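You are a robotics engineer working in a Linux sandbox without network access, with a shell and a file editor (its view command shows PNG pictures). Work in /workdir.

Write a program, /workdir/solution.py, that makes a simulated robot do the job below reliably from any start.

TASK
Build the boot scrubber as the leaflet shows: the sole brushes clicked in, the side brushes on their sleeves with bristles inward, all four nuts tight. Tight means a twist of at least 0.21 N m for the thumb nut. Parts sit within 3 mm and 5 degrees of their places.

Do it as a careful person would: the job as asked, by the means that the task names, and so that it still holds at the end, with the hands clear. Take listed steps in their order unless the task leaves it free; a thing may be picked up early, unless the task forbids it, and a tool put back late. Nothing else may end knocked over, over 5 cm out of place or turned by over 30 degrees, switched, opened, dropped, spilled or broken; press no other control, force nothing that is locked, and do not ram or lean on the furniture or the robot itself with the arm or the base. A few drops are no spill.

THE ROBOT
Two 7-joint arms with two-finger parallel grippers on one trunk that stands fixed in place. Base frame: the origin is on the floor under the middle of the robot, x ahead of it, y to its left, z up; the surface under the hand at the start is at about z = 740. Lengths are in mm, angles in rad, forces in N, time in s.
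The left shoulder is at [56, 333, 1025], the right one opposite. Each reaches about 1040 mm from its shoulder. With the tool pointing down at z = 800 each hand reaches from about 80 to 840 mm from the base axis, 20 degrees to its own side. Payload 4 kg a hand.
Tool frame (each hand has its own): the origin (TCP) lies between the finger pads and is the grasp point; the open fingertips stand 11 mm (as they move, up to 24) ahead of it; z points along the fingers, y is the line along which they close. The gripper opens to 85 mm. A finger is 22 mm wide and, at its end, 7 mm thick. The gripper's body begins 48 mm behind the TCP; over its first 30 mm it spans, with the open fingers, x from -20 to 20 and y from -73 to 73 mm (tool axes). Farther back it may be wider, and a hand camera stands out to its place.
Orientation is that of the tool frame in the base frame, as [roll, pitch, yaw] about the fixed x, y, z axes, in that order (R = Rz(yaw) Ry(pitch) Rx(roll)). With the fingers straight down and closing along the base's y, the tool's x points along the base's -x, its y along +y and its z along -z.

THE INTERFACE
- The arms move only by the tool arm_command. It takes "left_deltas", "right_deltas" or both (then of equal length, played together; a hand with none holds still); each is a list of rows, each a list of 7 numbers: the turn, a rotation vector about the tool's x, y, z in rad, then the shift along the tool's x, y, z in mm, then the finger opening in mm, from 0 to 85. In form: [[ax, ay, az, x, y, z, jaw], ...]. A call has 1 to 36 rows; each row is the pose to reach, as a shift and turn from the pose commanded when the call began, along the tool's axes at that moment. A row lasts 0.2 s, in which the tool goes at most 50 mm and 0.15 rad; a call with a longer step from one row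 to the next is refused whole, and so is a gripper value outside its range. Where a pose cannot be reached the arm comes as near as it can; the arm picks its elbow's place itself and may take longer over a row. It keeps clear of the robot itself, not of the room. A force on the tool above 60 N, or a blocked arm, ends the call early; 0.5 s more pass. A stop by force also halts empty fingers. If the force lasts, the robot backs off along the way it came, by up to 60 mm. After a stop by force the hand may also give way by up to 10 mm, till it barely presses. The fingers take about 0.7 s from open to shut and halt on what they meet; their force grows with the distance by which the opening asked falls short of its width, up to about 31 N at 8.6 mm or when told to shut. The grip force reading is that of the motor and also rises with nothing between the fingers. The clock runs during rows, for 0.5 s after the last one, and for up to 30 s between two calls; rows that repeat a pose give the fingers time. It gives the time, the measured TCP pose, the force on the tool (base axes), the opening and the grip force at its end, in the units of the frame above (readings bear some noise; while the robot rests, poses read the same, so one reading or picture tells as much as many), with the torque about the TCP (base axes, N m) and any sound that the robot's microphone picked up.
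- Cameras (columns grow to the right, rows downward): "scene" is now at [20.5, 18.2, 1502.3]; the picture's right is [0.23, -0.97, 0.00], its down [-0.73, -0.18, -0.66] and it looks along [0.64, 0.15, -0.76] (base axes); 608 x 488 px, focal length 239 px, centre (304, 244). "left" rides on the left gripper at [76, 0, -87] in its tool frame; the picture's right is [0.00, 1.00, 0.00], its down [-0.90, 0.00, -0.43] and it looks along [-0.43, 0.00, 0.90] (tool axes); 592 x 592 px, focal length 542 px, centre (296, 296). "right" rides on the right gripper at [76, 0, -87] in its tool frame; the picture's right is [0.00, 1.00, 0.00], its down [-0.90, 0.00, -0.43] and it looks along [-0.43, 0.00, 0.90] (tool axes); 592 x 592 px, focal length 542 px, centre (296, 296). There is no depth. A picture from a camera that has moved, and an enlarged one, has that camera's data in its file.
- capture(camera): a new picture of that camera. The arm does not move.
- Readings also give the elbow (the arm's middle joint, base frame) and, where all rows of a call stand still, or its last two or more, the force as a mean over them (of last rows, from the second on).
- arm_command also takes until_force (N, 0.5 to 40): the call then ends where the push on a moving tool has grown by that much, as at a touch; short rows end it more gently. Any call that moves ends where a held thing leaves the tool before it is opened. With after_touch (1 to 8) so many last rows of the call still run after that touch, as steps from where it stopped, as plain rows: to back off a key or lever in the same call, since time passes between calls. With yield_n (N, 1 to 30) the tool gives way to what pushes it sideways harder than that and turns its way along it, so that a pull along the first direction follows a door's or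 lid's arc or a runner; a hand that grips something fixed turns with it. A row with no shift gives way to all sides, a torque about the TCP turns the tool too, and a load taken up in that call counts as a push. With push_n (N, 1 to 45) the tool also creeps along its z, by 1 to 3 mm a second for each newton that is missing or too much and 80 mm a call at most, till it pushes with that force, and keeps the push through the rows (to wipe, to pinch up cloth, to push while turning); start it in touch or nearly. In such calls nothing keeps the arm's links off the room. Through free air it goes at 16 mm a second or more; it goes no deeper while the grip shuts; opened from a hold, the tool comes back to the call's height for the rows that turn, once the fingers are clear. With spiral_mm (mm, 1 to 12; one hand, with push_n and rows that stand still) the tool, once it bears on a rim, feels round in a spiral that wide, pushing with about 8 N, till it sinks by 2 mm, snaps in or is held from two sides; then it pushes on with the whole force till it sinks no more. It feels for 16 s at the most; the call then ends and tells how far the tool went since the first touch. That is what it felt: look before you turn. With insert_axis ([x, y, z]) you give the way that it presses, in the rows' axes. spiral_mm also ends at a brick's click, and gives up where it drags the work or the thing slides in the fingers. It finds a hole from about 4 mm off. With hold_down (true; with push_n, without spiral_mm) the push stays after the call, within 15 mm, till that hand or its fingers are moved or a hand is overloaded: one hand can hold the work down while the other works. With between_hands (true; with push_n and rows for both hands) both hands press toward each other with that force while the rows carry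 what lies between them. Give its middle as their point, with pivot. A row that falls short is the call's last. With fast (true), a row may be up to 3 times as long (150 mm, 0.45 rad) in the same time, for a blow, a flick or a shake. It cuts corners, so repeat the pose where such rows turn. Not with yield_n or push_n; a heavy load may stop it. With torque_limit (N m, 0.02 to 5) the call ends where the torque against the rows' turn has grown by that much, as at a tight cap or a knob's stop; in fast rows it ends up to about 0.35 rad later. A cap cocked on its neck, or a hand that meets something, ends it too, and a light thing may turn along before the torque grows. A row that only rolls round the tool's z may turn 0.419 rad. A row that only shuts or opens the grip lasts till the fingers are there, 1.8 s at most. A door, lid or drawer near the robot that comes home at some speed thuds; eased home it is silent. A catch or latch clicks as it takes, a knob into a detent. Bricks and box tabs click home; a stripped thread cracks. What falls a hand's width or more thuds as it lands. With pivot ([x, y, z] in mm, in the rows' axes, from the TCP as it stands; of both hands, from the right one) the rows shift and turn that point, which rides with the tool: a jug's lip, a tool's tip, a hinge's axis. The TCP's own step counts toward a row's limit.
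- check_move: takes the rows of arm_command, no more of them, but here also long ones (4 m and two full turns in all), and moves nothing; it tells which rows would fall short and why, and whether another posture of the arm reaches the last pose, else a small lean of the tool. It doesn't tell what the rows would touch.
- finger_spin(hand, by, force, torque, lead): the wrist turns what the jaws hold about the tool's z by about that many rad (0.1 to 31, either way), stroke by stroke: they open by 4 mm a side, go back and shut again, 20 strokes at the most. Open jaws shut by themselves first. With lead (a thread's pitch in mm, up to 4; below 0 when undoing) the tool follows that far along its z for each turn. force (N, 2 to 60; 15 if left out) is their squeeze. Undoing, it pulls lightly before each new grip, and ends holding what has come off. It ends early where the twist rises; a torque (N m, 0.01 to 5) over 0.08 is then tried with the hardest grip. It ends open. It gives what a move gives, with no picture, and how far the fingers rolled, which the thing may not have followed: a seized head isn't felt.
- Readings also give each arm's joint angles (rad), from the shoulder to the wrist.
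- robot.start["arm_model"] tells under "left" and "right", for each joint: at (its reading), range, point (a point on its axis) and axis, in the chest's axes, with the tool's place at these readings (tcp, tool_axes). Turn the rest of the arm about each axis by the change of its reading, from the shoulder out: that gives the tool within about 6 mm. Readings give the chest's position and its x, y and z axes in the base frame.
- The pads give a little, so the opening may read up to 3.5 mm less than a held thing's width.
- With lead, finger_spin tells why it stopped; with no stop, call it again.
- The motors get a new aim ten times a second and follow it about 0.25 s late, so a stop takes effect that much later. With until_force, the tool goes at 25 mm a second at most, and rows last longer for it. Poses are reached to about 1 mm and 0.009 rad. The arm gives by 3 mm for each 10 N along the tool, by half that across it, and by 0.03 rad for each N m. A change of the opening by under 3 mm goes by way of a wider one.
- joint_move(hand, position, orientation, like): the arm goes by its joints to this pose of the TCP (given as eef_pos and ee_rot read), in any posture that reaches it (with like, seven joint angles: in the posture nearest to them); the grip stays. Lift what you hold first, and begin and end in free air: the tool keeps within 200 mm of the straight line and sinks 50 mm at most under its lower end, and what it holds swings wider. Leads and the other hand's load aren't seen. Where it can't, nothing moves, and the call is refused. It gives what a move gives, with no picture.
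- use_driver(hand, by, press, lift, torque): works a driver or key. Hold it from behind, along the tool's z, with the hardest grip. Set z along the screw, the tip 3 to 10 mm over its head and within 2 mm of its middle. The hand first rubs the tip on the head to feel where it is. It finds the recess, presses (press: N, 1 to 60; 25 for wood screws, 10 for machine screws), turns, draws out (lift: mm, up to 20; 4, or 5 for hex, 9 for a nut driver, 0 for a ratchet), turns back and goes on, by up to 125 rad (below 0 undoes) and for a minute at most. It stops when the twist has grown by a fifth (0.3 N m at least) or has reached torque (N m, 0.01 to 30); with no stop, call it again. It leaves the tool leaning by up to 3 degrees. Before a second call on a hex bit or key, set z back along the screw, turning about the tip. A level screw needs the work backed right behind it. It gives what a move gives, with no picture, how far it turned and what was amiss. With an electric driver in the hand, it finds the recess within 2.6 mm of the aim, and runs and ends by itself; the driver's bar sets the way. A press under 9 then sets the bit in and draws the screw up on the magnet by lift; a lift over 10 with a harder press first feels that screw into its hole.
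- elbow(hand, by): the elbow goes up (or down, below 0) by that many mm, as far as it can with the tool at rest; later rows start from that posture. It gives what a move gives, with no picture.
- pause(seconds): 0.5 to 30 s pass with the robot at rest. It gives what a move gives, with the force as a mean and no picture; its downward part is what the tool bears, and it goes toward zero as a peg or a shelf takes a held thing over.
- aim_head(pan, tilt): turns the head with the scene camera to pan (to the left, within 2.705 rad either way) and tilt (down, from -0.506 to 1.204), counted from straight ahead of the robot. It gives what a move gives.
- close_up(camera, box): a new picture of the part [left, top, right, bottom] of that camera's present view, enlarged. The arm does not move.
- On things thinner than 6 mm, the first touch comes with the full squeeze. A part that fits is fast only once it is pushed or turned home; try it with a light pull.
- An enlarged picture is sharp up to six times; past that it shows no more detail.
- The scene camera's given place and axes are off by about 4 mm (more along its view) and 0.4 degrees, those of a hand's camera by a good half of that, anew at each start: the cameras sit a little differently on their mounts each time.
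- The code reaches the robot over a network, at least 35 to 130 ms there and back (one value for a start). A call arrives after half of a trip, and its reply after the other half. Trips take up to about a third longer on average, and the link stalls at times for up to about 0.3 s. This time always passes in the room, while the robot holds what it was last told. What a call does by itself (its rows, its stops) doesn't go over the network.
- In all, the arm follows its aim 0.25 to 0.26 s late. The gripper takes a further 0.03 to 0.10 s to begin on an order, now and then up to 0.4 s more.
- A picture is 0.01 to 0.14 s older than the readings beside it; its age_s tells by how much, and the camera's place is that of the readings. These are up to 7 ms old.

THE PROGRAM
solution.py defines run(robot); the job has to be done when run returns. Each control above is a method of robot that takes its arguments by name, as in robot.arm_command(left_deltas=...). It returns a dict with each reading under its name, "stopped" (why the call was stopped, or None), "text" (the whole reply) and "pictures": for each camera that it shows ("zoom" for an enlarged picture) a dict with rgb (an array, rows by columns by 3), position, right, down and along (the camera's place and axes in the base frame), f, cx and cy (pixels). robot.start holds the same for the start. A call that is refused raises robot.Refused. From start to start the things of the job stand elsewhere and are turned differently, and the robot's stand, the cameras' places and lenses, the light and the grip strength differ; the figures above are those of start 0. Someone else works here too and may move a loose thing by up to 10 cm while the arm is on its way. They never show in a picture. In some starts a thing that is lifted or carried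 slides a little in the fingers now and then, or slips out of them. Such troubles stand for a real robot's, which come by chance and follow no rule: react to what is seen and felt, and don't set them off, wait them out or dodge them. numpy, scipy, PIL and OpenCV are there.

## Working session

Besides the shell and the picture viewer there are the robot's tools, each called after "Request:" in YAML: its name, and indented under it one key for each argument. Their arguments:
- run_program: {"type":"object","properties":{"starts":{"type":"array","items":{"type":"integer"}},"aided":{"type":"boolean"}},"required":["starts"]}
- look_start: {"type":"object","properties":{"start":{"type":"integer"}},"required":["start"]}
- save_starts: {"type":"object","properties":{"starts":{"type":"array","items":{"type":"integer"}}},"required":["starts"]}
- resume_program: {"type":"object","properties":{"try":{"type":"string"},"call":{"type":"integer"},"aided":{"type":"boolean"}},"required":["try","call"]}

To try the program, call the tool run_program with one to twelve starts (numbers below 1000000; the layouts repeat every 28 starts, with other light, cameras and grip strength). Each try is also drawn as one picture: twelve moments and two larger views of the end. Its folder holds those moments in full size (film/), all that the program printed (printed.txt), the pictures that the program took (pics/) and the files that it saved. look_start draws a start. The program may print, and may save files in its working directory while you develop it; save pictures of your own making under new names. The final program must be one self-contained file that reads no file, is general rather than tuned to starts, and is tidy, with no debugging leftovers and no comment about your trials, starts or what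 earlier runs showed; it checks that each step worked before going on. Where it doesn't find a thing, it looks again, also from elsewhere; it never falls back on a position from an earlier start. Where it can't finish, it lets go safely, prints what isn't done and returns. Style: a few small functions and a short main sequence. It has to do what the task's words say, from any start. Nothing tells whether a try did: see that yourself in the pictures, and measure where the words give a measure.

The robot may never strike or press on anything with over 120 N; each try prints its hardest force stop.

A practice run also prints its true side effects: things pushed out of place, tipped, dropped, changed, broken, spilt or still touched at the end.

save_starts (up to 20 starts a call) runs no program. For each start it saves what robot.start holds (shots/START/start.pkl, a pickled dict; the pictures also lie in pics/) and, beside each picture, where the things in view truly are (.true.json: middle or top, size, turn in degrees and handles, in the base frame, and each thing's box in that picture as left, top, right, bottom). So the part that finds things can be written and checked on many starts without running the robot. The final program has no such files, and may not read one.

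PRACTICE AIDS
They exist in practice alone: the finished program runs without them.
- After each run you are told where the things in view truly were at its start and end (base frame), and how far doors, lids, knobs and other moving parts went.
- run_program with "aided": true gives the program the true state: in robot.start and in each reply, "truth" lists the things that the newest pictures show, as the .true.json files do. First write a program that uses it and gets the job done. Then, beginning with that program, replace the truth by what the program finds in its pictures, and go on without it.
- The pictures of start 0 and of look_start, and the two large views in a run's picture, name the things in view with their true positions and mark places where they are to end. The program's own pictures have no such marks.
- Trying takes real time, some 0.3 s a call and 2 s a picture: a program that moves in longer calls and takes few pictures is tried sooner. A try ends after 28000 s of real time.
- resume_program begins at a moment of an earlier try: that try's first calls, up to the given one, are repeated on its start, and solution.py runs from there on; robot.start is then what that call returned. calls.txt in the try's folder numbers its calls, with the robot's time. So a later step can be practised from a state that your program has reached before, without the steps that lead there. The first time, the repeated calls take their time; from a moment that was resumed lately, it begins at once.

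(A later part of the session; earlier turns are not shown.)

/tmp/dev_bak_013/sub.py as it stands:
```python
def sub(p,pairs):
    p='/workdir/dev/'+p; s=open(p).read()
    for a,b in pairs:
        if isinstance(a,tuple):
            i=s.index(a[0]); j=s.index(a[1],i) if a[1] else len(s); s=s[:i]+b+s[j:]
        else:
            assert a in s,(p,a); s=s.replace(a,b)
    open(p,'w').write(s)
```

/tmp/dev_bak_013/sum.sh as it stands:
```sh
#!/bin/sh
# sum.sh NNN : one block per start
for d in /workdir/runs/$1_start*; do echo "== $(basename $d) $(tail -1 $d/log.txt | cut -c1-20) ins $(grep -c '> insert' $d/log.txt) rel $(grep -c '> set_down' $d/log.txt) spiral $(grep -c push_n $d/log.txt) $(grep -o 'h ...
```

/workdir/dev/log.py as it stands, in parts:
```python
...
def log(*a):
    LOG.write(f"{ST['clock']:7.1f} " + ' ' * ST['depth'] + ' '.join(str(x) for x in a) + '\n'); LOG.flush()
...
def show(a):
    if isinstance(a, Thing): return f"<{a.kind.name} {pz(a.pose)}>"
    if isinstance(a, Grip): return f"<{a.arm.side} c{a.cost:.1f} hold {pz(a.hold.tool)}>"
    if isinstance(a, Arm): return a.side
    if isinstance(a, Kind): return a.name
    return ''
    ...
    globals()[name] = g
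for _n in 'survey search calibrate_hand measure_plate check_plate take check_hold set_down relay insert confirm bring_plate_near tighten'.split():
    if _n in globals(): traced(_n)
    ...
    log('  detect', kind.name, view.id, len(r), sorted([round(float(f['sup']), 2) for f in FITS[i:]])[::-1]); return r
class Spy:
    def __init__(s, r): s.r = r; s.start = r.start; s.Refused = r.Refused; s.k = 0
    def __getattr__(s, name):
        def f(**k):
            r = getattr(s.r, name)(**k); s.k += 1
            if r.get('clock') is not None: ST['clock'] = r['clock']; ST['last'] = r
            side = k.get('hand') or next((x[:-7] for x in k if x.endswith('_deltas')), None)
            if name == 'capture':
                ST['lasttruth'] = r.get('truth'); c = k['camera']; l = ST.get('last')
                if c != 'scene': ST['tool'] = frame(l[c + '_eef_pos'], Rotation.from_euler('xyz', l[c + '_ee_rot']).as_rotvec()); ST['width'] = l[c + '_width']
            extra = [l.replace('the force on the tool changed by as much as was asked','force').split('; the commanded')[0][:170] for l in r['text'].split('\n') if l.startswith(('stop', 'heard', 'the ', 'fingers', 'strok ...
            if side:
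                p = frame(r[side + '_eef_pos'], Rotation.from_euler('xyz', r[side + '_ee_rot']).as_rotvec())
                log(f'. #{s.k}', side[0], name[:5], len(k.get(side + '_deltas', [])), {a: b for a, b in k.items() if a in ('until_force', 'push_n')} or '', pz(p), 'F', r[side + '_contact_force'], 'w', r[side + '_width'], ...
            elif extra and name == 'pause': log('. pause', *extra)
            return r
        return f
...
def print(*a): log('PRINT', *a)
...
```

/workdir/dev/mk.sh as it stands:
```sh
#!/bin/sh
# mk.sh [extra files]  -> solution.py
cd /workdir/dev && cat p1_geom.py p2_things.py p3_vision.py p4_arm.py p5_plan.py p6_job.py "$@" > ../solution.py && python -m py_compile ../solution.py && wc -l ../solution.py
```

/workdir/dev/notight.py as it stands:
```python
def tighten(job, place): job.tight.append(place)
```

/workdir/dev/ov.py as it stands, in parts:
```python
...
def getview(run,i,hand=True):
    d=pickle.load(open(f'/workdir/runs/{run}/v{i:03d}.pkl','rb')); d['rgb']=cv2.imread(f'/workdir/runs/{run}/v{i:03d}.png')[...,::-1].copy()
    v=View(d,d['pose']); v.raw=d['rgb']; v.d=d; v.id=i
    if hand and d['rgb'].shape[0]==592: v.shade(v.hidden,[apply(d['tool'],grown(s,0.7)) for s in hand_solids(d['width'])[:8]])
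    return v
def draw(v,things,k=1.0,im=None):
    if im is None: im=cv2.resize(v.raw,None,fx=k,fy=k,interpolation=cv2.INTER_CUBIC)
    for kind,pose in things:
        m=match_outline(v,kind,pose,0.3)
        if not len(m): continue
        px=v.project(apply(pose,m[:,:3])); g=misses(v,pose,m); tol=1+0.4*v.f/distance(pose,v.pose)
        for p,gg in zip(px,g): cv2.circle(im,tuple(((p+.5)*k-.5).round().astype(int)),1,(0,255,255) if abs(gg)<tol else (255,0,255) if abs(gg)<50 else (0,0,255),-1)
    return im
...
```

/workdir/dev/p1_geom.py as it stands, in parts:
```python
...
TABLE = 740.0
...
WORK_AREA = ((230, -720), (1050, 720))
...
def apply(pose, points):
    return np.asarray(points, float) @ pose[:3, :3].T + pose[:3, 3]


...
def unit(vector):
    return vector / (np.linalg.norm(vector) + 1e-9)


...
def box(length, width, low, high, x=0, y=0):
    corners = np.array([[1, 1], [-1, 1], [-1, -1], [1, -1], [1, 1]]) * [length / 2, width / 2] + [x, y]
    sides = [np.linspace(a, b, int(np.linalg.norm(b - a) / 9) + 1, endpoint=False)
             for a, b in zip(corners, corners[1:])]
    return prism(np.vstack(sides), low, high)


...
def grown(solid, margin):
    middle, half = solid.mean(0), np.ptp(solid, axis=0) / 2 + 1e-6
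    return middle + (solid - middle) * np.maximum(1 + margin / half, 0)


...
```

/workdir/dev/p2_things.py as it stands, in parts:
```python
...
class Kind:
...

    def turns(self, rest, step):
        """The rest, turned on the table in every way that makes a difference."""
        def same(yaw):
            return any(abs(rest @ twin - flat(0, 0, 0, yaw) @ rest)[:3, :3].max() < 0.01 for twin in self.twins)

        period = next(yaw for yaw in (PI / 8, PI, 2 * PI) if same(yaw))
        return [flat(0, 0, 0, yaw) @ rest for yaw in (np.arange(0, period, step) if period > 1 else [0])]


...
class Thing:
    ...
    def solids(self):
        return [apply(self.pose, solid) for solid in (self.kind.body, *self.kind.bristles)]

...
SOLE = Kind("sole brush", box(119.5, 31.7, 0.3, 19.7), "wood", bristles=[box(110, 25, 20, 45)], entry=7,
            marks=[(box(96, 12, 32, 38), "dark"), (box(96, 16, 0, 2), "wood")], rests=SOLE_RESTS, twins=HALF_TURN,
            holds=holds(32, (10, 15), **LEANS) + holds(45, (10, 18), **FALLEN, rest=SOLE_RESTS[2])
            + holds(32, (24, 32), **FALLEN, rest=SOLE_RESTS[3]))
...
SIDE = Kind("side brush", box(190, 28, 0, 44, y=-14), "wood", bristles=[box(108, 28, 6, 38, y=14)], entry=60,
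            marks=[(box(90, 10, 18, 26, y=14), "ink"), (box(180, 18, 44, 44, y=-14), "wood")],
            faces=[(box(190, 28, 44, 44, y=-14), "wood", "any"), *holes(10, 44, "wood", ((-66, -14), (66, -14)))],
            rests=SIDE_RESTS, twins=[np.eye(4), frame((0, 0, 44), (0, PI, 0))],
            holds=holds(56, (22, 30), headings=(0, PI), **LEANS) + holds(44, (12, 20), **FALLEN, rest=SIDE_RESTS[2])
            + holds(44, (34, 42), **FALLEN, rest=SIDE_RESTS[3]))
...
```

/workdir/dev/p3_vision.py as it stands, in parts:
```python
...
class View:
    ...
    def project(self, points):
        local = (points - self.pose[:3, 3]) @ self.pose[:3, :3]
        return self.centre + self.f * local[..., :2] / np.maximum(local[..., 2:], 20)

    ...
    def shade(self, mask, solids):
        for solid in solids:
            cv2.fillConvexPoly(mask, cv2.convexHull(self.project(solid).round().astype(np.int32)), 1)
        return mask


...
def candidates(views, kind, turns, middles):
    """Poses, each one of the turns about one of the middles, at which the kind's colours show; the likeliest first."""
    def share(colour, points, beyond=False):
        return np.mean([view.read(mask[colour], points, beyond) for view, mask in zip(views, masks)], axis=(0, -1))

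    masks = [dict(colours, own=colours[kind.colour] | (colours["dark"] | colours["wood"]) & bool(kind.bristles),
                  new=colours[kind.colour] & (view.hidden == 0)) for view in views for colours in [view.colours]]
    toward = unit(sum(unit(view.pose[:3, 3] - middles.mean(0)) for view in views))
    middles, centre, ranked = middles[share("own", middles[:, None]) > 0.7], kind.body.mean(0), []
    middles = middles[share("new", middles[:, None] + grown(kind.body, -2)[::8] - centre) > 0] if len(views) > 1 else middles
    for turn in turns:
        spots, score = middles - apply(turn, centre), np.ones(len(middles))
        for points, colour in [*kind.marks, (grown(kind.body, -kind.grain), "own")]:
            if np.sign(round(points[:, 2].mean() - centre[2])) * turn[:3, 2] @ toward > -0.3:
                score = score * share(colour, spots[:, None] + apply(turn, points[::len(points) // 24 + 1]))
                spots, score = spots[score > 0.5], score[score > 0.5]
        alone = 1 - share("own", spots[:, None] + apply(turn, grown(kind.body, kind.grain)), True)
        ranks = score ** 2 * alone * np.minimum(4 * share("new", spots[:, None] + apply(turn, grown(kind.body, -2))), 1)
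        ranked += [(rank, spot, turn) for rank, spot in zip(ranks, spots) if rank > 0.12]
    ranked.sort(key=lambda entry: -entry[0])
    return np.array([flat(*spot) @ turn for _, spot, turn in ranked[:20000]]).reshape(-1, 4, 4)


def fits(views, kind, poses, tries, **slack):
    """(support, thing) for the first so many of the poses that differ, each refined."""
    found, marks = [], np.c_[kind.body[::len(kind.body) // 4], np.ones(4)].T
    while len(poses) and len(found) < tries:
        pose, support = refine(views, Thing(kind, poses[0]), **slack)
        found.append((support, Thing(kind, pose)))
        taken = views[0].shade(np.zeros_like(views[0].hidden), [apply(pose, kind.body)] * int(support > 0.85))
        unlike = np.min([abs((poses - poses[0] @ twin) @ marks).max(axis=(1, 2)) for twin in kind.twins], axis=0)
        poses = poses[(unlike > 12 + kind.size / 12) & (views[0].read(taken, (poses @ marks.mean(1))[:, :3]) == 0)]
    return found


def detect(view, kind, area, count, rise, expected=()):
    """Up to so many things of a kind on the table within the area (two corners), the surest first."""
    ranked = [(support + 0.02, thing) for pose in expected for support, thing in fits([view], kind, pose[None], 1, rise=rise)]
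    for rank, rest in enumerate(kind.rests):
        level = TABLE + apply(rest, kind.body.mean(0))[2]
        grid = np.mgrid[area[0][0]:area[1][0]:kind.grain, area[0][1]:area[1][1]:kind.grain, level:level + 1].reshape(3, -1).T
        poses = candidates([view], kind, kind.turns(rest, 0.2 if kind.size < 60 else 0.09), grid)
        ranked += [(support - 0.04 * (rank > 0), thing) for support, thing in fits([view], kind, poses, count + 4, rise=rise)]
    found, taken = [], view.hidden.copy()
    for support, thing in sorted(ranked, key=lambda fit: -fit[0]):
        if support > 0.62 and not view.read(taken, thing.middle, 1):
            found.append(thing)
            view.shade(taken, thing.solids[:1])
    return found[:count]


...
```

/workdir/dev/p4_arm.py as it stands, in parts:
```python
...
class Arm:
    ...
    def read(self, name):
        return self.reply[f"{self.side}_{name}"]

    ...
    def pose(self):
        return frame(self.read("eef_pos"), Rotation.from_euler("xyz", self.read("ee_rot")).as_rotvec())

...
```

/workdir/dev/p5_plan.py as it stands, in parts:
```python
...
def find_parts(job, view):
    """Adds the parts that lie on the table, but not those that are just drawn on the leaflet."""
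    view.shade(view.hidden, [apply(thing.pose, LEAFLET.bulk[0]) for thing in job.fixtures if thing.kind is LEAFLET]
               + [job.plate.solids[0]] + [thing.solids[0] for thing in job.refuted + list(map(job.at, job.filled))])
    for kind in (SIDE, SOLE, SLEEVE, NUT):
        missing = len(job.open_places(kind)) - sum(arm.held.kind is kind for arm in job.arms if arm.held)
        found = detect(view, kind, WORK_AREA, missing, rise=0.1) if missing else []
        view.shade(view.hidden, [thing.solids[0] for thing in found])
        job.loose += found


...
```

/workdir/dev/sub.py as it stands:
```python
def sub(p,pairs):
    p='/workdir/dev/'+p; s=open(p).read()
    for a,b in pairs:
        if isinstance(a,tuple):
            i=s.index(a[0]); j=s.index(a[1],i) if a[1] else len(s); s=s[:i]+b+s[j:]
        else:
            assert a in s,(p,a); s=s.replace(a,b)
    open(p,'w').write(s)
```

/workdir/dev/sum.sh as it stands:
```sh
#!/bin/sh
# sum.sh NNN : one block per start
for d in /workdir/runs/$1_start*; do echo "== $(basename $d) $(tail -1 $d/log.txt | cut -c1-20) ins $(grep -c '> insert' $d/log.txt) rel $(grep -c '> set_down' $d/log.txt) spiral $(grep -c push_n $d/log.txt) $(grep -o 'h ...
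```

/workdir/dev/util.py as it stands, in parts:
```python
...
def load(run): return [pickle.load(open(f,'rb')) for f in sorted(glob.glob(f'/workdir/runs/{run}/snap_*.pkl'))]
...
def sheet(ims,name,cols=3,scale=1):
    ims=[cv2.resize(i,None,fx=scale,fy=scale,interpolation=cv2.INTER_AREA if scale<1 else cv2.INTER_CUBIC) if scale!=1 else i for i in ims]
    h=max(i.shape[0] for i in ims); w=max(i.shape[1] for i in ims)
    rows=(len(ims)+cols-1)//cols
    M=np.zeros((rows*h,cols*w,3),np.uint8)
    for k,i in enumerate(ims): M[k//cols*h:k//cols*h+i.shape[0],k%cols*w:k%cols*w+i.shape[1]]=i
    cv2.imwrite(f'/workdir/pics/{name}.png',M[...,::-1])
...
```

View /workdir/start0/pics/000_scene.png

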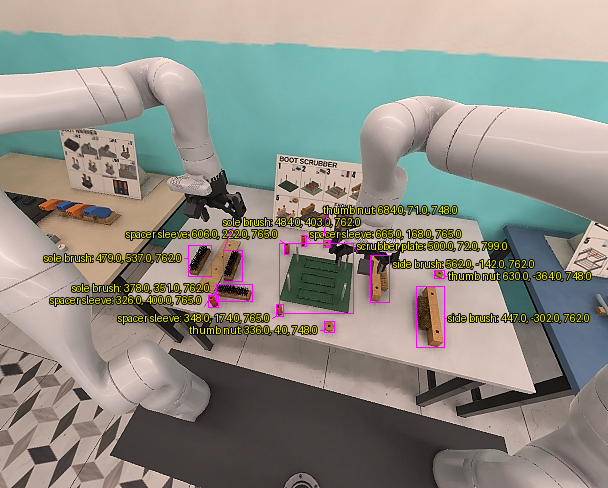

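```bash
cd /workdir && cat > /tmp/d1.py <<'EOF'
import sys,time; sys.argv=['x']
exec(open('/workdir/dev/ov.py').read().split("if __name__")[0]); exec(open('/workdir/dev/p5_plan.py').read())
ims=[]
for run,i in (('013_start1',2),('013_start13',2),('013_start13',16),('011_start2',16)):
    F=pickle.load(open(f'/workdir/runs/{run}/fits.pkl','rb'))
    v=getview(run,i); v.pose=[f for f in F if f['ids']==[i]][-1]['cams'][0]
    T=[t for t in v.d['truth'] if t['name']=='side brush']
    print(run,i,[(t['centre'],t.get('turn')) for t in T])
    kind=SIDE
    for rank,rest in enumerate(kind.rests):
        level = TABLE + apply(rest, kind.body.mean(0))[2]
        area=WORK_AREA
        grid = np.mgrid[area[0][0]:area[1][0]:kind.grain, area[0][1]:area[1][1]:kind.grain, level:level + 1].reshape(3, -1).T
        t0=time.time(); poses = candidates([v], kind, kind.turns(rest, 0.09), grid); t1=time.time()
        fs=fits([v],kind,poses,6,rise=0.1)
        print(' rank',rank,len(poses),f'{t1-t0:.1f} {time.time()-t1:.1f}',[(round(float(s),2),apply(t.pose,(0,0,22)).round()[:2].tolist()) for s,t in fs])
    for t in T:
        c=v.project(np.array(t['centre'],float)).astype(int)
        ims.append(cv2.resize(v.raw[max(c[1]-110,0):c[1]+110,max(c[0]-110,0):c[0]+110],(330,330)))
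sheet(ims,'ov',4)
EOF
python /tmp/d1.py
```

```text
013_start1 2 [([539.0, -274.0, 762.0], None), ([605.0, -540.0, 762.0], None)]
 rank 0 2373 0.4 1.3 [(0.9, [615.0, -567.0]), (0.99, [539.0, -273.0]), (0.43, [577.0, 300.0]), (0.49, [528.0, 304.0]), (0.3, [530.0, 316.0]), (0.38, [540.0, 293.0])]
 rank 1 3780 0.4 0.8 [(0.19, [500.0, -241.0]), (0.21, [507.0, -238.0]), (0.3, [423.0, 269.0]), (0.12, [537.0, 267.0]), (0.11, [476.0, 281.0]), (0.14, [856.0, -318.0])]
 rank 2 3504 0.3 0.9 [(0.45, [613.0, -558.0]), (0.32, [559.0, 317.0]), (0.41, [608.0, -546.0]), (0.58, [558.0, 303.0]), (0.33, [539.0, -274.0]), (0.62, [595.0, 303.0])]
 rank 3 1354 0.2 0.8 [(0.56, [541.0, 304.0]), (0.62, [569.0, 304.0]), (0.41, [588.0, -543.0]), (0.27, [569.0, 286.0]), (0.61, [529.0, -274.0]), (0.2, [542.0, 286.0])]
013_start13 2 [([492.0, -150.0, 762.0], None), ([519.0, -352.0, 762.0], None)]
 rank 0 1889 0.4 1.4 [(0.89, [487.0, -140.0]), (0.97, [540.0, -351.0]), (0.61, [530.0, 451.0]), (0.59, [496.0, 451.0]), (0.48, [530.0, 466.0]), (0.33, [483.0, 468.0])]
 rank 1 2714 0.4 1.1 [(0.38, [401.0, -110.0]), (0.48, [421.0, -129.0]), (0.36, [435.0, -117.0]), (0.35, [418.0, -114.0]), (0.48, [445.0, -133.0]), (0.36, [446.0, -122.0])]
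 rank 2 3536 0.3 1.2 [(0.32, [504.0, 459.0]), (0.35, [557.0, 458.0]), (0.29, [520.0, -348.0]), (0.46, [488.0, -137.0]), (0.36, [522.0, -345.0]), (0.53, [539.0, -332.0])]
 rank 3 969 0.2 1.3 [(0.37, [491.0, 449.0]), (0.35, [518.0, 439.0]), (0.5, [515.0, -340.0]), (0.26, [533.0, 453.0]), (0.28, [490.0, 454.0]), (0.14, [566.0, 445.0])]
013_start13 16 [([492.0, -150.0, 762.0], None), ([519.0, -352.0, 762.0], None)]
 rank 0 1965 0.4 1.4 [(0.89, [491.0, -150.0]), (0.95, [544.0, -363.0]), (0.34, [488.0, 461.0]), (0.62, [502.0, 443.0]), (0.43, [538.0, 462.0]), (0.59, [536.0, 444.0])]
 rank 1 2770 0.4 1.1 [(0.44, [405.0, -121.0]), (0.38, [437.0, -124.0]), (0.55, [456.0, -145.0]), (0.5, [425.0, -138.0]), (0.4, [421.0, -123.0]), (0.31, [452.0, -128.0])]
 rank 2 3756 0.3 1.2 [(0.39, [510.0, 452.0]), (0.34, [563.0, 450.0]), (0.33, [526.0, -355.0]), (0.51, [515.0, -150.0]), (0.22, [538.0, -324.0]), (0.41, [525.0, -357.0])]
 rank 3 1035 0.2 1.4 [(0.31, [495.0, 436.0]), (0.33, [525.0, 427.0]), (0.54, [519.0, -349.0]), (0.23, [529.0, 442.0]), (0.34, [495.0, 447.0]), (0.46, [513.0, -348.0])]
011_start2 16 [([674.0, -198.0, 762.0], None), ([792.0, -395.0, 762.0], None)]
 rank 0 2570 0.4 1.4 [(0.97, [818.0, -385.0]), (0.99, [674.0, -198.0]), (0.41, [491.0, 307.0]), (0.27, [438.0, 310.0]), (0.54, [453.0, 302.0]), (0.44, [436.0, 306.0])]
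 rank 1 3259 0.4 1.0 [(0.44, [713.0, -162.0]), (0.41, [734.0, -175.0]), (0.1, [381.0, 273.0]), (0.1, [464.0, 268.0]), (0.14, [354.0, 274.0]), (0.33, [438.0, 263.0])]
 rank 2 5848 0.3 1.1 [(0.62, [669.0, -203.0]), (0.32, [796.0, -395.0]), (0.62, [459.0, 301.0]), (0.59, [500.0, 301.0]), (0.48, [801.0, -377.0]), (0.73, [665.0, -182.0])]
 rank 3 1654 0.2 1.2 [(0.59, [646.0, -192.0]), (0.35, [446.0, 291.0]), (0.35, [478.0, 291.0]), (0.51, [660.0, -196.0]), (0.56, [782.0, -372.0]), (0.4, [662.0, -196.0])]
```

View /workdir/pics/ov.png

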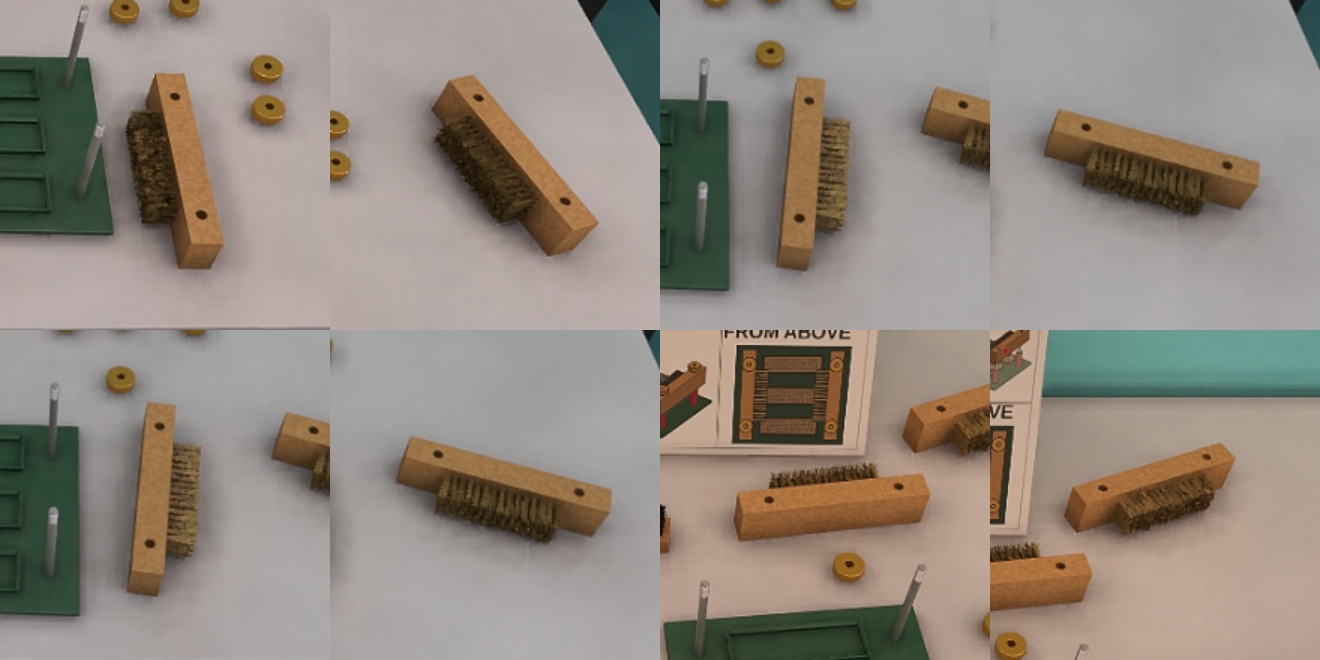

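```bash
cd /workdir && python - <<'EOF'
exec(open('dev/sub.py').read())
sub('p2_things.py',[('marks=[(box(90, 10, 18, 26, y=14), "ink"),','marks=[(box(90, 2, 10, 34, y=23), "ink"),'),
('''    def turns(self, rest, step):''','''    def marks_seen(self, pose, toward):
        """The marks that are not turned away from an eye in that direction."""
        return [(points, colour) for points, colour in self.marks
                if np.sign(round((points.mean(0) - self.body.mean(0))[2])) * pose[:3, 2] @ toward > -0.3]

    def turns(self, rest, step):''')])
sub('p3_vision.py',[(('''        for points, colour in [*kind.marks,''','''        alone = 1'''),
'''        for points, colour in [*kind.marks_seen(turn, toward), (grown(kind.body, -kind.grain), "own")]:
            score = score * share(colour, spots[:, None] + apply(turn, points[::len(points) // 24 + 1]))
            spots, score = spots[score > 0.5], score[score > 0.5]
'''),
('''        found.append((support, Thing(kind, pose)))
''','''        for points, colour in kind.marks_seen(pose, unit(views[0].pose[:3, 3] - pose[:3, 3])):
            support *= min(views[0].read(views[0].colours[colour], apply(pose, points), True).mean() / 0.8, 1)
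        found.append((support, Thing(kind, pose)))
''')])
EOF
for r in 011_start0 011_start2 013_start0 013_start1 013_start13 013_start22 013_start26 013_start4; do python - <<EOF
import pickle,glob
ids=[int(f[-7:-4]) for f in sorted(glob.glob('runs/$r/v*.pkl')) if pickle.load(open(f,'rb'))['f']>600 and pickle.load(open(f,'rb'))['cx']>500]
print('$r',ids)
EOF
done
```

```text
011_start0 [2, 16, 34, 40]
011_start2 [2, 16]
013_start0 [2, 16, 23, 25, 41, 47, 52]
013_start1 [2, 16, 50, 52, 54, 56]
013_start13 [2, 16]
013_start22 [2, 16, 25, 38, 40, 46, 48, 85, 98]
013_start26 [2, 16, 23, 30, 35, 40, 50, 74, 94, 114]
013_start4 [2, 16, 23, 30, 36, 42, 44, 62]
```

```bash
cd /workdir && grep -n "marks_seen" dev/*.py && (python dev/ts.py 011_start0:2,16 011_start2:2,16 013_start1:2,16 013_start13:2,16 > /tmp/a.txt 2>&1 & python dev/ts.py 013_start22:2,16,25 013_start26:2,16,23 013_start4:2,16,23 > /tmp/b.txt 2>&1; wait; cat /tmp/a.txt /tmp/b.txt)
```

```text
dev/p2_things.py:44:    def marks_seen(self, pose, toward):
dev/p3_vision.py:150:        for points, colour in [*kind.marks_seen(turn, toward), (grown(kind.body, -kind.grain), "own")]:
dev/p3_vision.py:165:        for points, colour in kind.marks_seen(pose, unit(views[0].pose[:3, 3] - pose[:3, 3])):
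011_start0 2 22s 2 13 side[ 446. -294.  762.]r0e8 side[ 560. -134.  762.]r0e8 sole[476. 546. 762.]r0e9 sole[375. 359. 762.]r0e8 sole[481. 411. 762.]r0e8 slee[662. 176. 765.]r0e9 slee[323. 407. 765.]r0e8 slee[603. 230. 765.]r0e9 slee[345. 181. 765.]r0e7 nut[334.  12. 748.]r0e8 nut[649.  23. 748.]r0e8 nut[ 628. -355.  748.]r0e9 nut[681.  80. 748.]r0e9 
011_start0 16 21s 2 13 
011_start2 2 20s 2 13 
011_start2 16 21s 2 13 
013_start1 2 20s 2 13 
013_start1 16 24s 2 13 
013_start13 2 23s 2 13 side[ 514. -341.  762.]r0e12 side[ 487. -140.  762.]r0e11 sole[460. 301. 762.]r0e11 sole[656. 311. 763.]r0e12 sole[687. 120. 762.]r0e12 slee[692. 373. 765.]r0e13 slee[373. 531. 765.]r0e11 slee[448. 402. 765.]r0e11 slee[474. 535. 750.]r1e13 nut[ 639. -107.  748.]r0e12 nut[ 722. -193.  748.]r0e14 nut[726. -53. 748.]r0e13 nut[ 732. -115.  748.]r0e13 
013_start13 16 21s 2 13 slee[481. 527. 750.]r1e3 
013_start22 2 22s 2 13 side[472. -99. 762.]r0e10 side[ 528. -350.  762.]r0e14 sole[505. 244. 762.]r0e8 sole[746. 240. 762.]r0e11 sole[788. 421. 756.]r2e12 slee[554. 147. 765.]r0e9 slee[624. 154. 765.]r0e10 slee[652. 231. 765.]r0e10 nut[485.  75. 748.]r0e8 nut[ 640. -209.  748.]r0e14 nut[ 626. -435.  748.]r0e17 nut[ 741. -499.  748.]r0e20 MISS ('thumb nu', [749.0, -518.0, 748.0], 0)
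013_start22 16 20s 2 13 sole[793. 415. 756.]r2e7 
013_start22 25 22s 2 13 side[595. 401. 762.]r0e16 sole[794. 417. 756.]r2e8 
013_start26 2 20s 2 13 side[ 531. -429.  762.]r0e10 side[ 674. -269.  762.]r0e9 slee[592. 282. 765.]r0e10 slee[480. 348. 750.]r1e2 nut[ 847. -308.  748.]r0e11 nut[ 646. -388.  748.]r0e10 nut[ 737. -402.  748.]r0e11 nut[ 845. -432.  748.]r0e13 
013_start26 16 19s 2 13 slee[593. 281. 765.]r0e10 slee[481. 347. 750.]r1e1 
013_start26 23 22s 2 13 slee[593. 282. 765.]r0e10 slee[479. 348. 750.]r1e2 
013_start4 2 25s 2 13 side[ 572. -427.  762.]r0e9 side[ 557. -210.  762.]r0e7 nut[ 745. -502.  748.]r0e12 nut[ 721. -364.  748.]r0e11 nut[ 860. -282.  748.]r0e10 nut[ 779. -255.  748.]r0e11 
013_start4 16 22s 2 13 
013_start4 23 29s 2 13 sole[ 539. -197.  800.]r1e439 MISS ('sole bru', [542.0, 299.0, 759.0], 102)
```

```bash
cd /workdir && cat > /tmp/d2.py <<'EOF'
import sys,time; sys.argv=['x']
exec(open('/workdir/dev/ov.py').read().split("if __name__")[0]); exec(open('/workdir/dev/p5_plan.py').read())
ims=[]
for run,i,pts in (('013_start22',16,[(793,415,760)]),('013_start4',23,[(539,-197,780),(542,299,760)])):
    F=pickle.load(open(f'/workdir/runs/{run}/fits.pkl','rb'))
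    v=getview(run,i); v.pose=[f for f in F if f['ids']==[i]][-1]['cams'][0]
    print([(t['centre'],t['tilt'],t['foot_top_z']) for t in v.d['truth'] if t['name']=='sole brush'])
    v.shade(v.hidden,[t.solids[0] for t in detect(v,SIDE,WORK_AREA,2,.1)])
    kind=SOLE; th=[]
    for rank,rest in enumerate(kind.rests):
        level = TABLE + apply(rest, kind.body.mean(0))[2]
        area=WORK_AREA
        grid = np.mgrid[area[0][0]:area[1][0]:kind.grain, area[0][1]:area[1][1]:kind.grain, level:level + 1].reshape(3, -1).T
        poses = candidates([v], kind, kind.turns(rest, 0.09), grid)
        fs=fits([v],kind,poses,7,rise=0.1)
        print(' rank',rank,len(poses),[(round(float(s),2),apply(t.pose,(0,0,22)).round()[:2].tolist()) for s,t in fs])
        th+=[(kind,t.pose) for s,t in fs if s>.62]
    im=draw(v,th,3)
    for p in pts:
        c=(v.project(np.array(p,float))*3).astype(int)
        ims.append(im[max(c[1]-220,0):c[1]+220,max(c[0]-220,0):c[0]+220])
sheet(ims,'ov',3)
EOF
python /tmp/d2.py
```

```text
[([792.0, 412.0, 762.0], 0, [740.0, 785.0]), ([509.0, 238.0, 762.0], 0, [740.0, 785.0]), ([754.0, 233.0, 762.0], 0, [740.0, 785.0])]
 rank 0 848 [(1.0, [507.0, 238.0]), (1.0, [751.0, 233.0]), (0.89, [788.0, 412.0])]
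 rank 1 17001 [(0.42, [465.0, -344.0]), (0.42, [916.0, -178.0]), (0.45, [914.0, -102.0]), (0.44, [465.0, -326.0]), (0.03, [894.0, -162.0]), (0.5, [900.0, -109.0]), (0.67, [490.0, -144.0])]
 rank 2 7260 [(0.96, [793.0, 415.0]), (0.84, [512.0, 235.0]), (0.81, [756.0, 230.0]), (0.4, [981.0, -136.0]), (0.58, [955.0, 13.0]), (0.58, [1041.0, -151.0]), (0.81, [756.0, 230.0])]
 rank 3 12862 [(0.64, [939.0, -176.0]), (0.48, [946.0, -99.0]), (0.6, [942.0, -177.0]), (0.59, [488.0, -348.0]), (0.42, [475.0, -145.0]), (0.5, [454.0, -72.0]), (0.56, [928.0, -97.0])]
[([617.0, 233.0, 762.0], 0, [740.0, 785.0]), ([908.0, 209.0, 762.0], 0, [740.0, 785.0]), ([542.0, 299.0, 759.0], 102, [737.0, 780.0])]
 rank 0 378 [(1.0, [909.0, 210.0]), (1.0, [616.0, 234.0])]
 rank 1 14425 [(0.0, [539.0, -181.0]), (0.44, [580.0, -242.0]), (1.0, [539.0, -197.0]), (0.42, [966.0, -310.0]), (0.53, [556.0, -228.0]), (0.38, [969.0, -232.0]), (0.4, [532.0, -224.0])]
 rank 2 7567 [(0.0, [617.0, -225.0]), (0.55, [1020.0, -132.0]), (0.6, [1036.0, -147.0]), (0.03, [1017.0, -311.0]), (0.19, [718.0, 375.0]), (0.6, [1039.0, -285.0]), (0.0, [603.0, -214.0])]
 rank 3 14820 [(0.77, [961.0, -317.0]), (0.5, [1005.0, -237.0]), (0.48, [1008.0, -240.0]), (0.81, [587.0, -243.0]), (0.9, [552.0, -201.0]), (0.5, [1007.0, -324.0]), (0.48, [961.0, -230.0])]
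```

View /workdir/pics/ov.png

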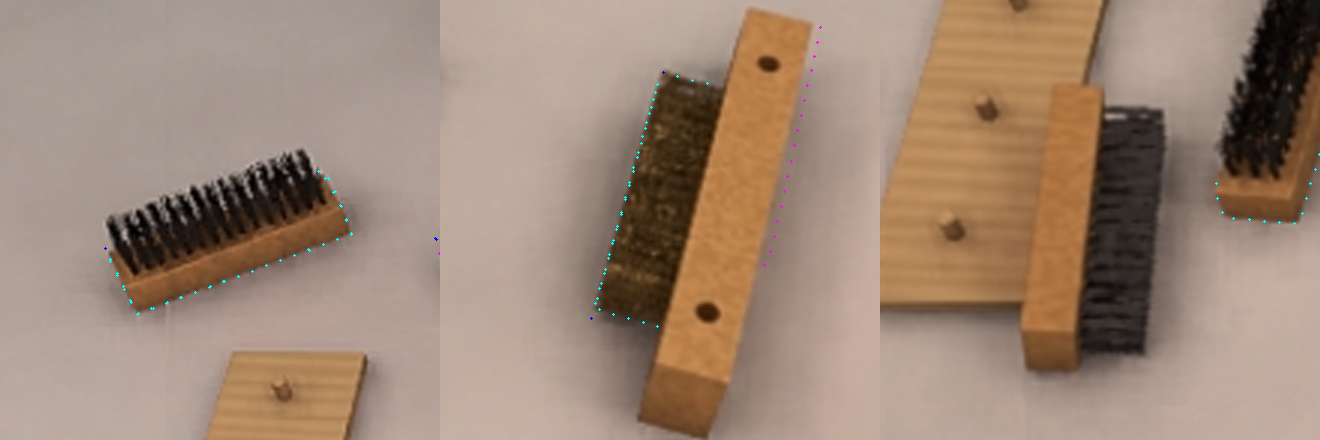

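```bash
cd /workdir && python - <<'EOF'
exec(open('dev/sub.py').read())
sub('p3_vision.py',[('''        ranked += [(support - 0.04 * (rank > 0), thing) for support, thing in fits([view], kind, poses, count + 4, rise=rise)]
''','''        doubt = (0.12 if kind.bristles else 0.04) * (rank > 0)
        ranked += [(support - doubt, thing) for support, thing in fits([view], kind, poses, count + 4, rise=rise)]
''')])
sub('p5_plan.py',[('view.shade(view.hidden, [thing.solids[0] for thing in found])','view.shade(view.hidden, [solid for thing in found for solid in thing.solids])')])
sub('log.py',[("confirm bring_plate_near tighten'","confirm bring_plate_near tighten press_home'"),
("if l.startswith(('stop', 'heard', 'the ', 'fingers', 'strokes')) or 'short' in l]","if (l.startswith(('stop', 'heard', 'the ', 'fingers', 'strokes')) or 'short' in l) and not l.startswith('stops so far')]"),
("class Spy:","""_ds = detect_stray
def detect_stray(views, kind, *a, **k):
    ST['det'] = 1; i = len(FITS); t = time.process_time(); r = _ds(views, kind, *a, **k); ST['det'] = 0
    log('  stray', kind.name, [v.id for v in views], show(r), sorted([round(float(f['sup']), 2) for f in FITS[i:]])[::-1], f'{time.process_time()-t:.0f}s'); return r
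class Spy:""")])
EOF
dev/mk.sh log.py notight.py
```

```text
1320 ../solution.py
```

Request:
run_program:
  starts: [0,1,4,26,18,9]
  aided: true

```text
start 0: the program ran to its end; ended at 1524 s after 828 calls; force stops 0; side effects: none; picture: runs/015_start0/film.png
truly, at the start (base frame, mm): scrubber plate middle [500.0, 72.0, 799.0], turned -88.0 degrees; side brush middle [562.0, -142.0, 762.0], turned -176.0 degrees; side brush middle [447.0, -302.0, 762.0], turned 0.0 degrees; spacer sleeve middle [348.0, 174.0, 765.0], turned 147.0 degrees; spacer sleeve middle [665.0, 168.0, 765.0], turned 142.0 degrees; spacer sleeve middle [326.0, 400.0, 765.0], turned 125.0 degrees; spacer sleeve middle [606.0, 222.0, 765.0], turned 77.0 degrees; sole brush middle [378.0, 351.0, 762.0], turned 94.0 degrees; sole brush middle [484.0, 403.0, 762.0], turned -174.0 degrees; sole brush middle [479.0, 537.0, 762.0], turned 4.0 degrees; thumb nut middle [336.0, 4.0, 748.0], turned 37.0 degrees; thumb nut middle [684.0, 71.0, 748.0], turned -142.0 degrees; thumb nut middle [630.0, -364.0, 748.0], turned 35.0 degrees; thumb nut middle [651.0, 15.0, 748.0], turned -16.0 degrees
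truly, at the end (base frame, mm): scrubber plate middle [499.0, 71.0, 799.0], turned -89.0 degrees; side brush middle [499.0, -6.0, 821.0], turned 1.0 degrees; side brush middle [498.0, 150.0, 821.0], turned -179.0 degrees; spacer sleeve middle [431.0, 162.0, 774.0], turned 154.0 degrees; spacer sleeve middle [434.0, -22.0, 774.0], turned 140.0 degrees; spacer sleeve middle [564.0, 164.0, 774.0], turned 12.0 degrees; sole brush middle [499.0, 71.0, 772.0], turned 91.0 degrees; sole brush middle [565.0, 72.0, 772.0], turned 91.0 degrees; sole brush middle [433.0, 70.0, 772.0], turned -89.0 degrees; thumb nut middle [431.0, 162.0, 858.0], turned 109.0 degrees; thumb nut middle [563.0, 164.0, 858.0], turned -156.0 degrees; thumb nut middle [434.0, -22.0, 858.0], turned 38.0 degrees; thumb nut middle [566.0, -20.0, 858.0], turned -44.0 degrees

start 1: the program ran to its end; ended at 1348 s after 682 calls; force stops 0; side effects: none; picture: runs/015_start1/film.png
truly, at the start (base frame, mm): scrubber plate middle [585.0, -103.0, 799.0], turned -92.0 degrees; side brush middle [539.0, -274.0, 762.0], turned -1.0 degrees; side brush middle [605.0, -540.0, 762.0], turned 16.0 degrees; spacer sleeve middle [436.0, 287.0, 765.0], turned -160.0 degrees; spacer sleeve middle [426.0, -38.0, 765.0], turned -41.0 degrees; spacer sleeve middle [790.0, -38.0, 765.0], turned -31.0 degrees; spacer sleeve middle [870.0, 179.0, 765.0], turned 130.0 degrees; sole brush middle [738.0, 89.0, 762.0], turned -93.0 degrees; sole brush middle [609.0, 99.0, 762.0], turned -43.0 degrees; sole brush middle [454.0, 215.0, 762.0], turned 156.0 degrees; thumb nut middle [750.0, -271.0, 748.0], turned 38.0 degrees; thumb nut middle [667.0, -401.0, 748.0], turned -61.0 degrees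; thumb nut middle [615.0, -390.0, 748.0], turned -83.0 degrees; thumb nut middle [758.0, -336.0, 748.0], turned 110.0 degrees
truly, at the end (base frame, mm): scrubber plate middle [585.0, -103.0, 799.0], turned -92.0 degrees; side brush middle [584.0, -180.0, 821.0], turned -2.0 degrees; side brush middle [589.0, -25.0, 821.0], turned 178.0 degrees; spacer sleeve middle [522.0, -9.0, 774.0], turned 169.0 degrees; spacer sleeve middle [516.0, -193.0, 774.0], turned -66.0 degrees; spacer sleeve middle [649.0, -197.0, 774.0], turned 22.0 degrees; spacer sleeve middle [654.0, -13.0, 774.0], turned 164.0 degrees; sole brush middle [585.0, -103.0, 772.0], turned -92.0 degrees; sole brush middle [519.0, -101.0, 772.0], turned -92.0 degrees; sole brush middle [651.0, -105.0, 772.0], turned -92.0 degrees; thumb nut middle [750.0, -271.0, 748.0], turned 38.0 degrees; thumb nut middle [667.0, -401.0, 748.0], turned -61.0 degrees; thumb nut middle [615.0, -390.0, 748.0], turned -83.0 degrees; thumb nut middle [758.0, -336.0, 748.0], turned 110.0 degrees

start 4: the program ran to its end; ended at 742 s after 258 calls; force stops 0; side effects: none; picture: runs/015_start4/film.png
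truly, at the start (base frame, mm): scrubber plate middle [688.0, 15.0, 799.0], turned -116.0 degrees; side brush middle [562.0, -215.0, 762.0], turned -19.0 degrees; side brush middle [578.0, -434.0, 762.0], turned -165.0 degrees; spacer sleeve middle [619.0, 453.0, 765.0], turned 81.0 degrees; spacer sleeve middle [708.0, 265.0, 765.0], turned -127.0 degrees; spacer sleeve middle [753.0, 218.0, 765.0], turned 3.0 degrees; spacer sleeve middle [547.0, 459.0, 765.0], turned -68.0 degrees; sole brush middle [617.0, 233.0, 762.0], turned 174.0 degrees; sole brush middle [908.0, 209.0, 762.0], turned -171.0 degrees; sole brush middle [491.0, -19.0, 762.0], turned 101.0 degrees; thumb nut middle [868.0, -288.0, 748.0], turned -55.0 degrees; thumb nut middle [787.0, -262.0, 748.0], turned -13.0 degrees; thumb nut middle [753.0, -511.0, 748.0], turned -133.0 degrees; thumb nut middle [729.0, -371.0, 748.0], turned 67.0 degrees
truly, at the end (base frame, mm): scrubber plate middle [688.0, 15.0, 799.0], turned -116.0 degrees; side brush middle [562.0, -215.0, 762.0], turned -19.0 degrees; side brush middle [578.0, -434.0, 762.0], turned -165.0 degrees; spacer sleeve middle [619.0, 453.0, 765.0], turned 81.0 degrees; spacer sleeve middle [708.0, 265.0, 765.0], turned -127.0 degrees; spacer sleeve middle [753.0, 218.0, 765.0], turned 3.0 degrees; spacer sleeve middle [547.0, 459.0, 765.0], turned -68.0 degrees; sole brush middle [617.0, 233.0, 762.0], turned 174.0 degrees; sole brush middle [908.0, 209.0, 762.0], turned -171.0 degrees; sole brush middle [491.0, -19.0, 762.0], turned 101.0 degrees; thumb nut middle [868.0, -288.0, 748.0], turned -55.0 degrees; thumb nut middle [787.0, -262.0, 748.0], turned -13.0 degrees; thumb nut middle [753.0, -511.0, 748.0], turned -133.0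 degrees; thumb nut middle [729.0, -371.0, 748.0], turned 67.0 degrees

start 26: the program ran to its end; ended at 993 s after 394 calls; force stops 0; side effects: none; picture: runs/015_start26/film.png
truly, at the start (base frame, mm): scrubber plate middle [707.0, -83.0, 799.0], turned -169.0 degrees; side brush middle [680.0, -276.0, 762.0], turned 0.0 degrees; side brush middle [536.0, -437.0, 762.0], turned 125.0 degrees; spacer sleeve middle [485.0, 22.0, 765.0], turned 21.0 degrees; spacer sleeve middle [611.0, 458.0, 765.0], turned -125.0 degrees; spacer sleeve middle [588.0, 277.0, 773.0], turned 122.0 degrees; spacer sleeve middle [481.0, 346.0, 750.0], turned -96.0 degrees; sole brush middle [551.0, 174.0, 762.0], turned -117.0 degrees; sole brush middle [509.0, -85.0, 762.0], turned 58.0 degrees; sole brush middle [679.0, 123.0, 762.0], turned 146.0 degrees; thumb nut middle [744.0, -411.0, 748.0], turned 161.0 degrees; thumb nut middle [855.0, -315.0, 748.0], turned -177.0 degrees; thumb nut middle [652.0, -397.0, 748.0], turned -2.0 degrees
truly, at the end (base frame, mm): scrubber plate middle [601.0, -126.0, 799.0], turned -169.0 degrees; side brush middle [680.0, -276.0, 762.0], turned 0.0 degrees; side brush middle [536.0, -437.0, 762.0], turned 125.0 degrees; spacer sleeve middle [485.0, 22.0, 765.0], turned 21.0 degrees; spacer sleeve middle [611.0, 458.0, 765.0], turned -125.0 degrees; spacer sleeve middle [588.0, 277.0, 773.0], turned 122.0 degrees; spacer sleeve middle [481.0, 346.0, 750.0], turned -96.0 degrees; sole brush middle [551.0, 174.0, 762.0], turned -117.0 degrees; sole brush middle [457.0, -98.0, 763.0], turned 101.0 degrees; sole brush middle [588.0, -61.0, 772.0], turned -169.0 degrees; thumb nut middle [744.0, -411.0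, 748.0], turned 161.0 degrees; thumb nut middle [855.0, -440.0, 748.0], turned 73.0 degrees; thumb nut middle [855.0, -315.0, 748.0], turned -177.0 degrees; thumb nut middle [652.0, -397.0, 748.0], turned -2.0 degrees

start 18: the program ran to its end; ended at 1436 s after 733 calls; force stops 0; side effects: none; picture: runs/015_start18/film.png
truly, at the start (base frame, mm): scrubber plate middle [548.0, -80.0, 799.0], turned -90.0 degrees; side brush middle [567.0, -324.0, 762.0], turned -37.0 degrees; side brush middle [499.0, -570.0, 762.0], turned -168.0 degrees; spacer sleeve middle [358.0, 78.0, 765.0], turned 101.0 degrees; spacer sleeve middle [392.0, 240.0, 765.0], turned -6.0 degrees; spacer sleeve middle [726.0, 297.0, 765.0], turned 61.0 degrees; spacer sleeve middle [508.0, 374.0, 750.0], turned -2.0 degrees; sole brush middle [613.0, 168.0, 762.0], turned 3.0 degrees; sole brush middle [393.0, -97.0, 762.0], turned 98.0 degrees; sole brush middle [834.0, 268.0, 762.0], turned -103.0 degrees; thumb nut middle [655.0, -442.0, 748.0], turned -22.0 degrees; thumb nut middle [741.0, -61.0, 748.0], turned -104.0 degrees; thumb nut middle [561.0, -461.0, 748.0], turned 135.0 degrees; thumb nut middle [724.0, -137.0, 748.0], turned 97.0 degrees
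truly, at the end (base frame, mm): scrubber plate middle [548.0, -80.0, 799.0], turned -90.0 degrees; side brush middle [548.0, -158.0, 821.0], turned 0.0 degrees; side brush middle [548.0, -1.0, 821.0], turned 180.0 degrees; spacer sleeve middle [482.0, -172.0, 774.0], turned 71.0 degrees; spacer sleeve middle [482.0, 12.0, 774.0], turned -20.0 degrees; spacer sleeve middle [615.0, 12.0, 774.0], turned 50.0 degrees; spacer sleeve middle [615.0, -171.0, 774.0], turned -160.0 degrees; sole brush middle [482.0, -80.0, 772.0], turned -90.0 degrees; sole brush middle [614.0, -80.0, 772.0], turned 90.0 degrees; sole brush middle [548.0, -80.0, 772.0], turned 90.0 degrees; thumb nut middle [655.0, -442.0, 748.0], turned -22.0 degrees; thumb nut middle [741.0, -61.0, 748.0], turned -104.0 degrees; thumb nut middle [561.0, -461.0, 748.0], turned 135.0 degrees; thumb nut middle [724.0, -137.0, 748.0], turned 97.0 degrees; shoe nozzle middle [640.0, 925.0, 793.0], turned -90.0 degrees

start 9: the program ran to its end; ended at 725 s after 291 calls; force stops 0; side effects: none; picture: runs/015_start9/film.png
truly, at the start (base frame, mm): scrubber plate middle [530.0, 34.0, 799.0], turned -94.0 degrees; side brush middle [734.0, -480.0, 762.0], turned -176.0 degrees; side brush middle [500.0, -417.0, 762.0], turned 135.0 degrees; spacer sleeve middle [625.0, 203.0, 765.0], turned 59.0 degrees; spacer sleeve middle [554.0, 263.0, 765.0], turned 102.0 degrees; spacer sleeve middle [626.0, 269.0, 765.0], turned 88.0 degrees; spacer sleeve middle [595.0, 412.0, 773.0], turned -162.0 degrees; sole brush middle [366.0, 29.0, 762.0], turned -101.0 degrees; sole brush middle [515.0, 561.0, 762.0], turned 11.0 degrees; sole brush middle [462.0, 250.0, 762.0], turned 134.0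 degrees; thumb nut middle [682.0, -107.0, 748.0], turned -36.0 degrees; thumb nut middle [430.0, -189.0, 748.0], turned -77.0 degrees; thumb nut middle [703.0, 17.0, 748.0], turned 82.0 degrees; thumb nut middle [521.0, -264.0, 748.0], turned 44.0 degrees
truly, at the end (base frame, mm): scrubber plate middle [530.0, 34.0, 799.0], turned -94.0 degrees; side brush middle [734.0, -480.0, 762.0], turned -176.0 degrees; side brush middle [500.0, -417.0, 762.0], turned 135.0 degrees; spacer sleeve middle [625.0, 203.0, 765.0], turned 59.0 degrees; spacer sleeve middle [554.0, 263.0, 765.0], turned 102.0 degrees; spacer sleeve middle [626.0, 269.0, 765.0], turned 88.0 degrees; spacer sleeve middle [595.0, 412.0, 773.0], turned -162.0 degrees; sole brush middle [366.0, 29.0, 762.0], turned -101.0 degrees; sole brush middle [596.0, 29.0, 772.0], turned -94.0 degrees; sole brush middle [464.0, 39.0, 772.0], turned 86.0 degrees; thumb nut middle [682.0, -107.0, 748.0], turned -36.0 degrees; thumb nut middle [430.0, -189.0, 748.0], turned -77.0 degrees; thumb nut middle [703.0, 17.0, 748.0], turned 82.0 degrees; thumb nut middle [521.0, -264.0, 748.0], turned 44.0 degrees
```

```bash
cd /workdir && dev/sum.sh 015
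```

```text
== 015_start0  1524.0 cpu 402.9997 ins 17 rel 6 spiral 0  3 heard: snap 1 heard: thud 
  258.6 a sole brush is not where it was
  324.5 a sole brush is not where it was
  550.9 a sleeve slipped from the fingers
  730.9 a sleeve slipped from the fingers
  865.8 a side brush found nothing to rest on
 1218.2 a nut found nothing to rest on
 1321.1 a nut found nothing to rest on
 1417.0 a nut found nothing to rest on
 1514.3 The boot scrubber is built.
== 015_start1  1348.2 cpu 369.2950 ins 13 rel 7 spiral 0  3 heard: snap 
  322.2 a sole brush is not where it was
  780.5 a side brush found nothing to rest on
  916.3 a side brush found nothing to rest on
 1045.2 a side brush found nothing to rest on
 1214.9 a side brush found nothing to rest on
 1336.5 a side brush found nothing to rest on
 1336.5 Not fitted: ['side brush', 'nut', 'nut', 'nut', 'nut'] - nuts not tight: 4
== 015_start18  1435.7 cpu 424.2463 ins 13 rel 6 spiral 0  3 heard: snap 
  242.0 a sole brush slipped from the fingers
  378.7 a sole brush slipped from the fingers
  764.3 a side brush found nothing to rest on
  894.7 a side brush found nothing to rest on
 1020.8 a side brush slipped from the fingers
 1156.9 a side brush found nothing to rest on
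 1286.7 a side brush found nothing to rest on
 1421.4 a side brush found nothing to rest on
 1421.4 Not fitted: ['side brush', 'nut', 'nut', 'nut', 'nut'] - nuts not tight: 4
== 015_start26   992.6 cpu 529.6960 ins 1 rel 0 spiral 0  1 heard: snap 
  166.9 a sole brush is not where it was
  504.9 a sole brush is not where it was
  759.3 a sole brush is not where it was
  871.3 a sole brush is not where it was
  983.4 a sole brush is not where it was
  983.4 Not fitted: ['sole brush', 'sole brush', 'sleeve', 'sleeve', 'sleeve', 'sleeve', 'side brush', 'side b
== 015_start4   741.7 cpu 411.4773 ins 0 rel 0 spiral 0 
  177.6 a sole brush is not where it was
  253.4 the plate's way can't be cleared
  358.7 the plate's way can't be cleared
  478.4 the plate's way can't be cleared
  585.1 the plate's way can't be cleared
  700.9 the plate's way can't be cleared
  700.9 Not fitted: ['sole brush', 'sole brush', 'sole brush', 'sleeve', 'sleeve', 'sleeve', 'sleeve', 'side b
== 015_start9   724.8 cpu 300.7791 ins 2 rel 0 spiral 0  2 heard: snap 
  266.9 a sole brush is not where it was
  382.3 a sole brush is not where it was
  497.8 a sole brush is not where it was
  607.3 a sole brush is not where it was
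  712.4 a sole brush is not where it was
  712.4 Not fitted: ['sole brush', 'sleeve', 'sleeve', 'sleeve', 'sleeve', 'side brush', 'side brush', 'nut', 
```

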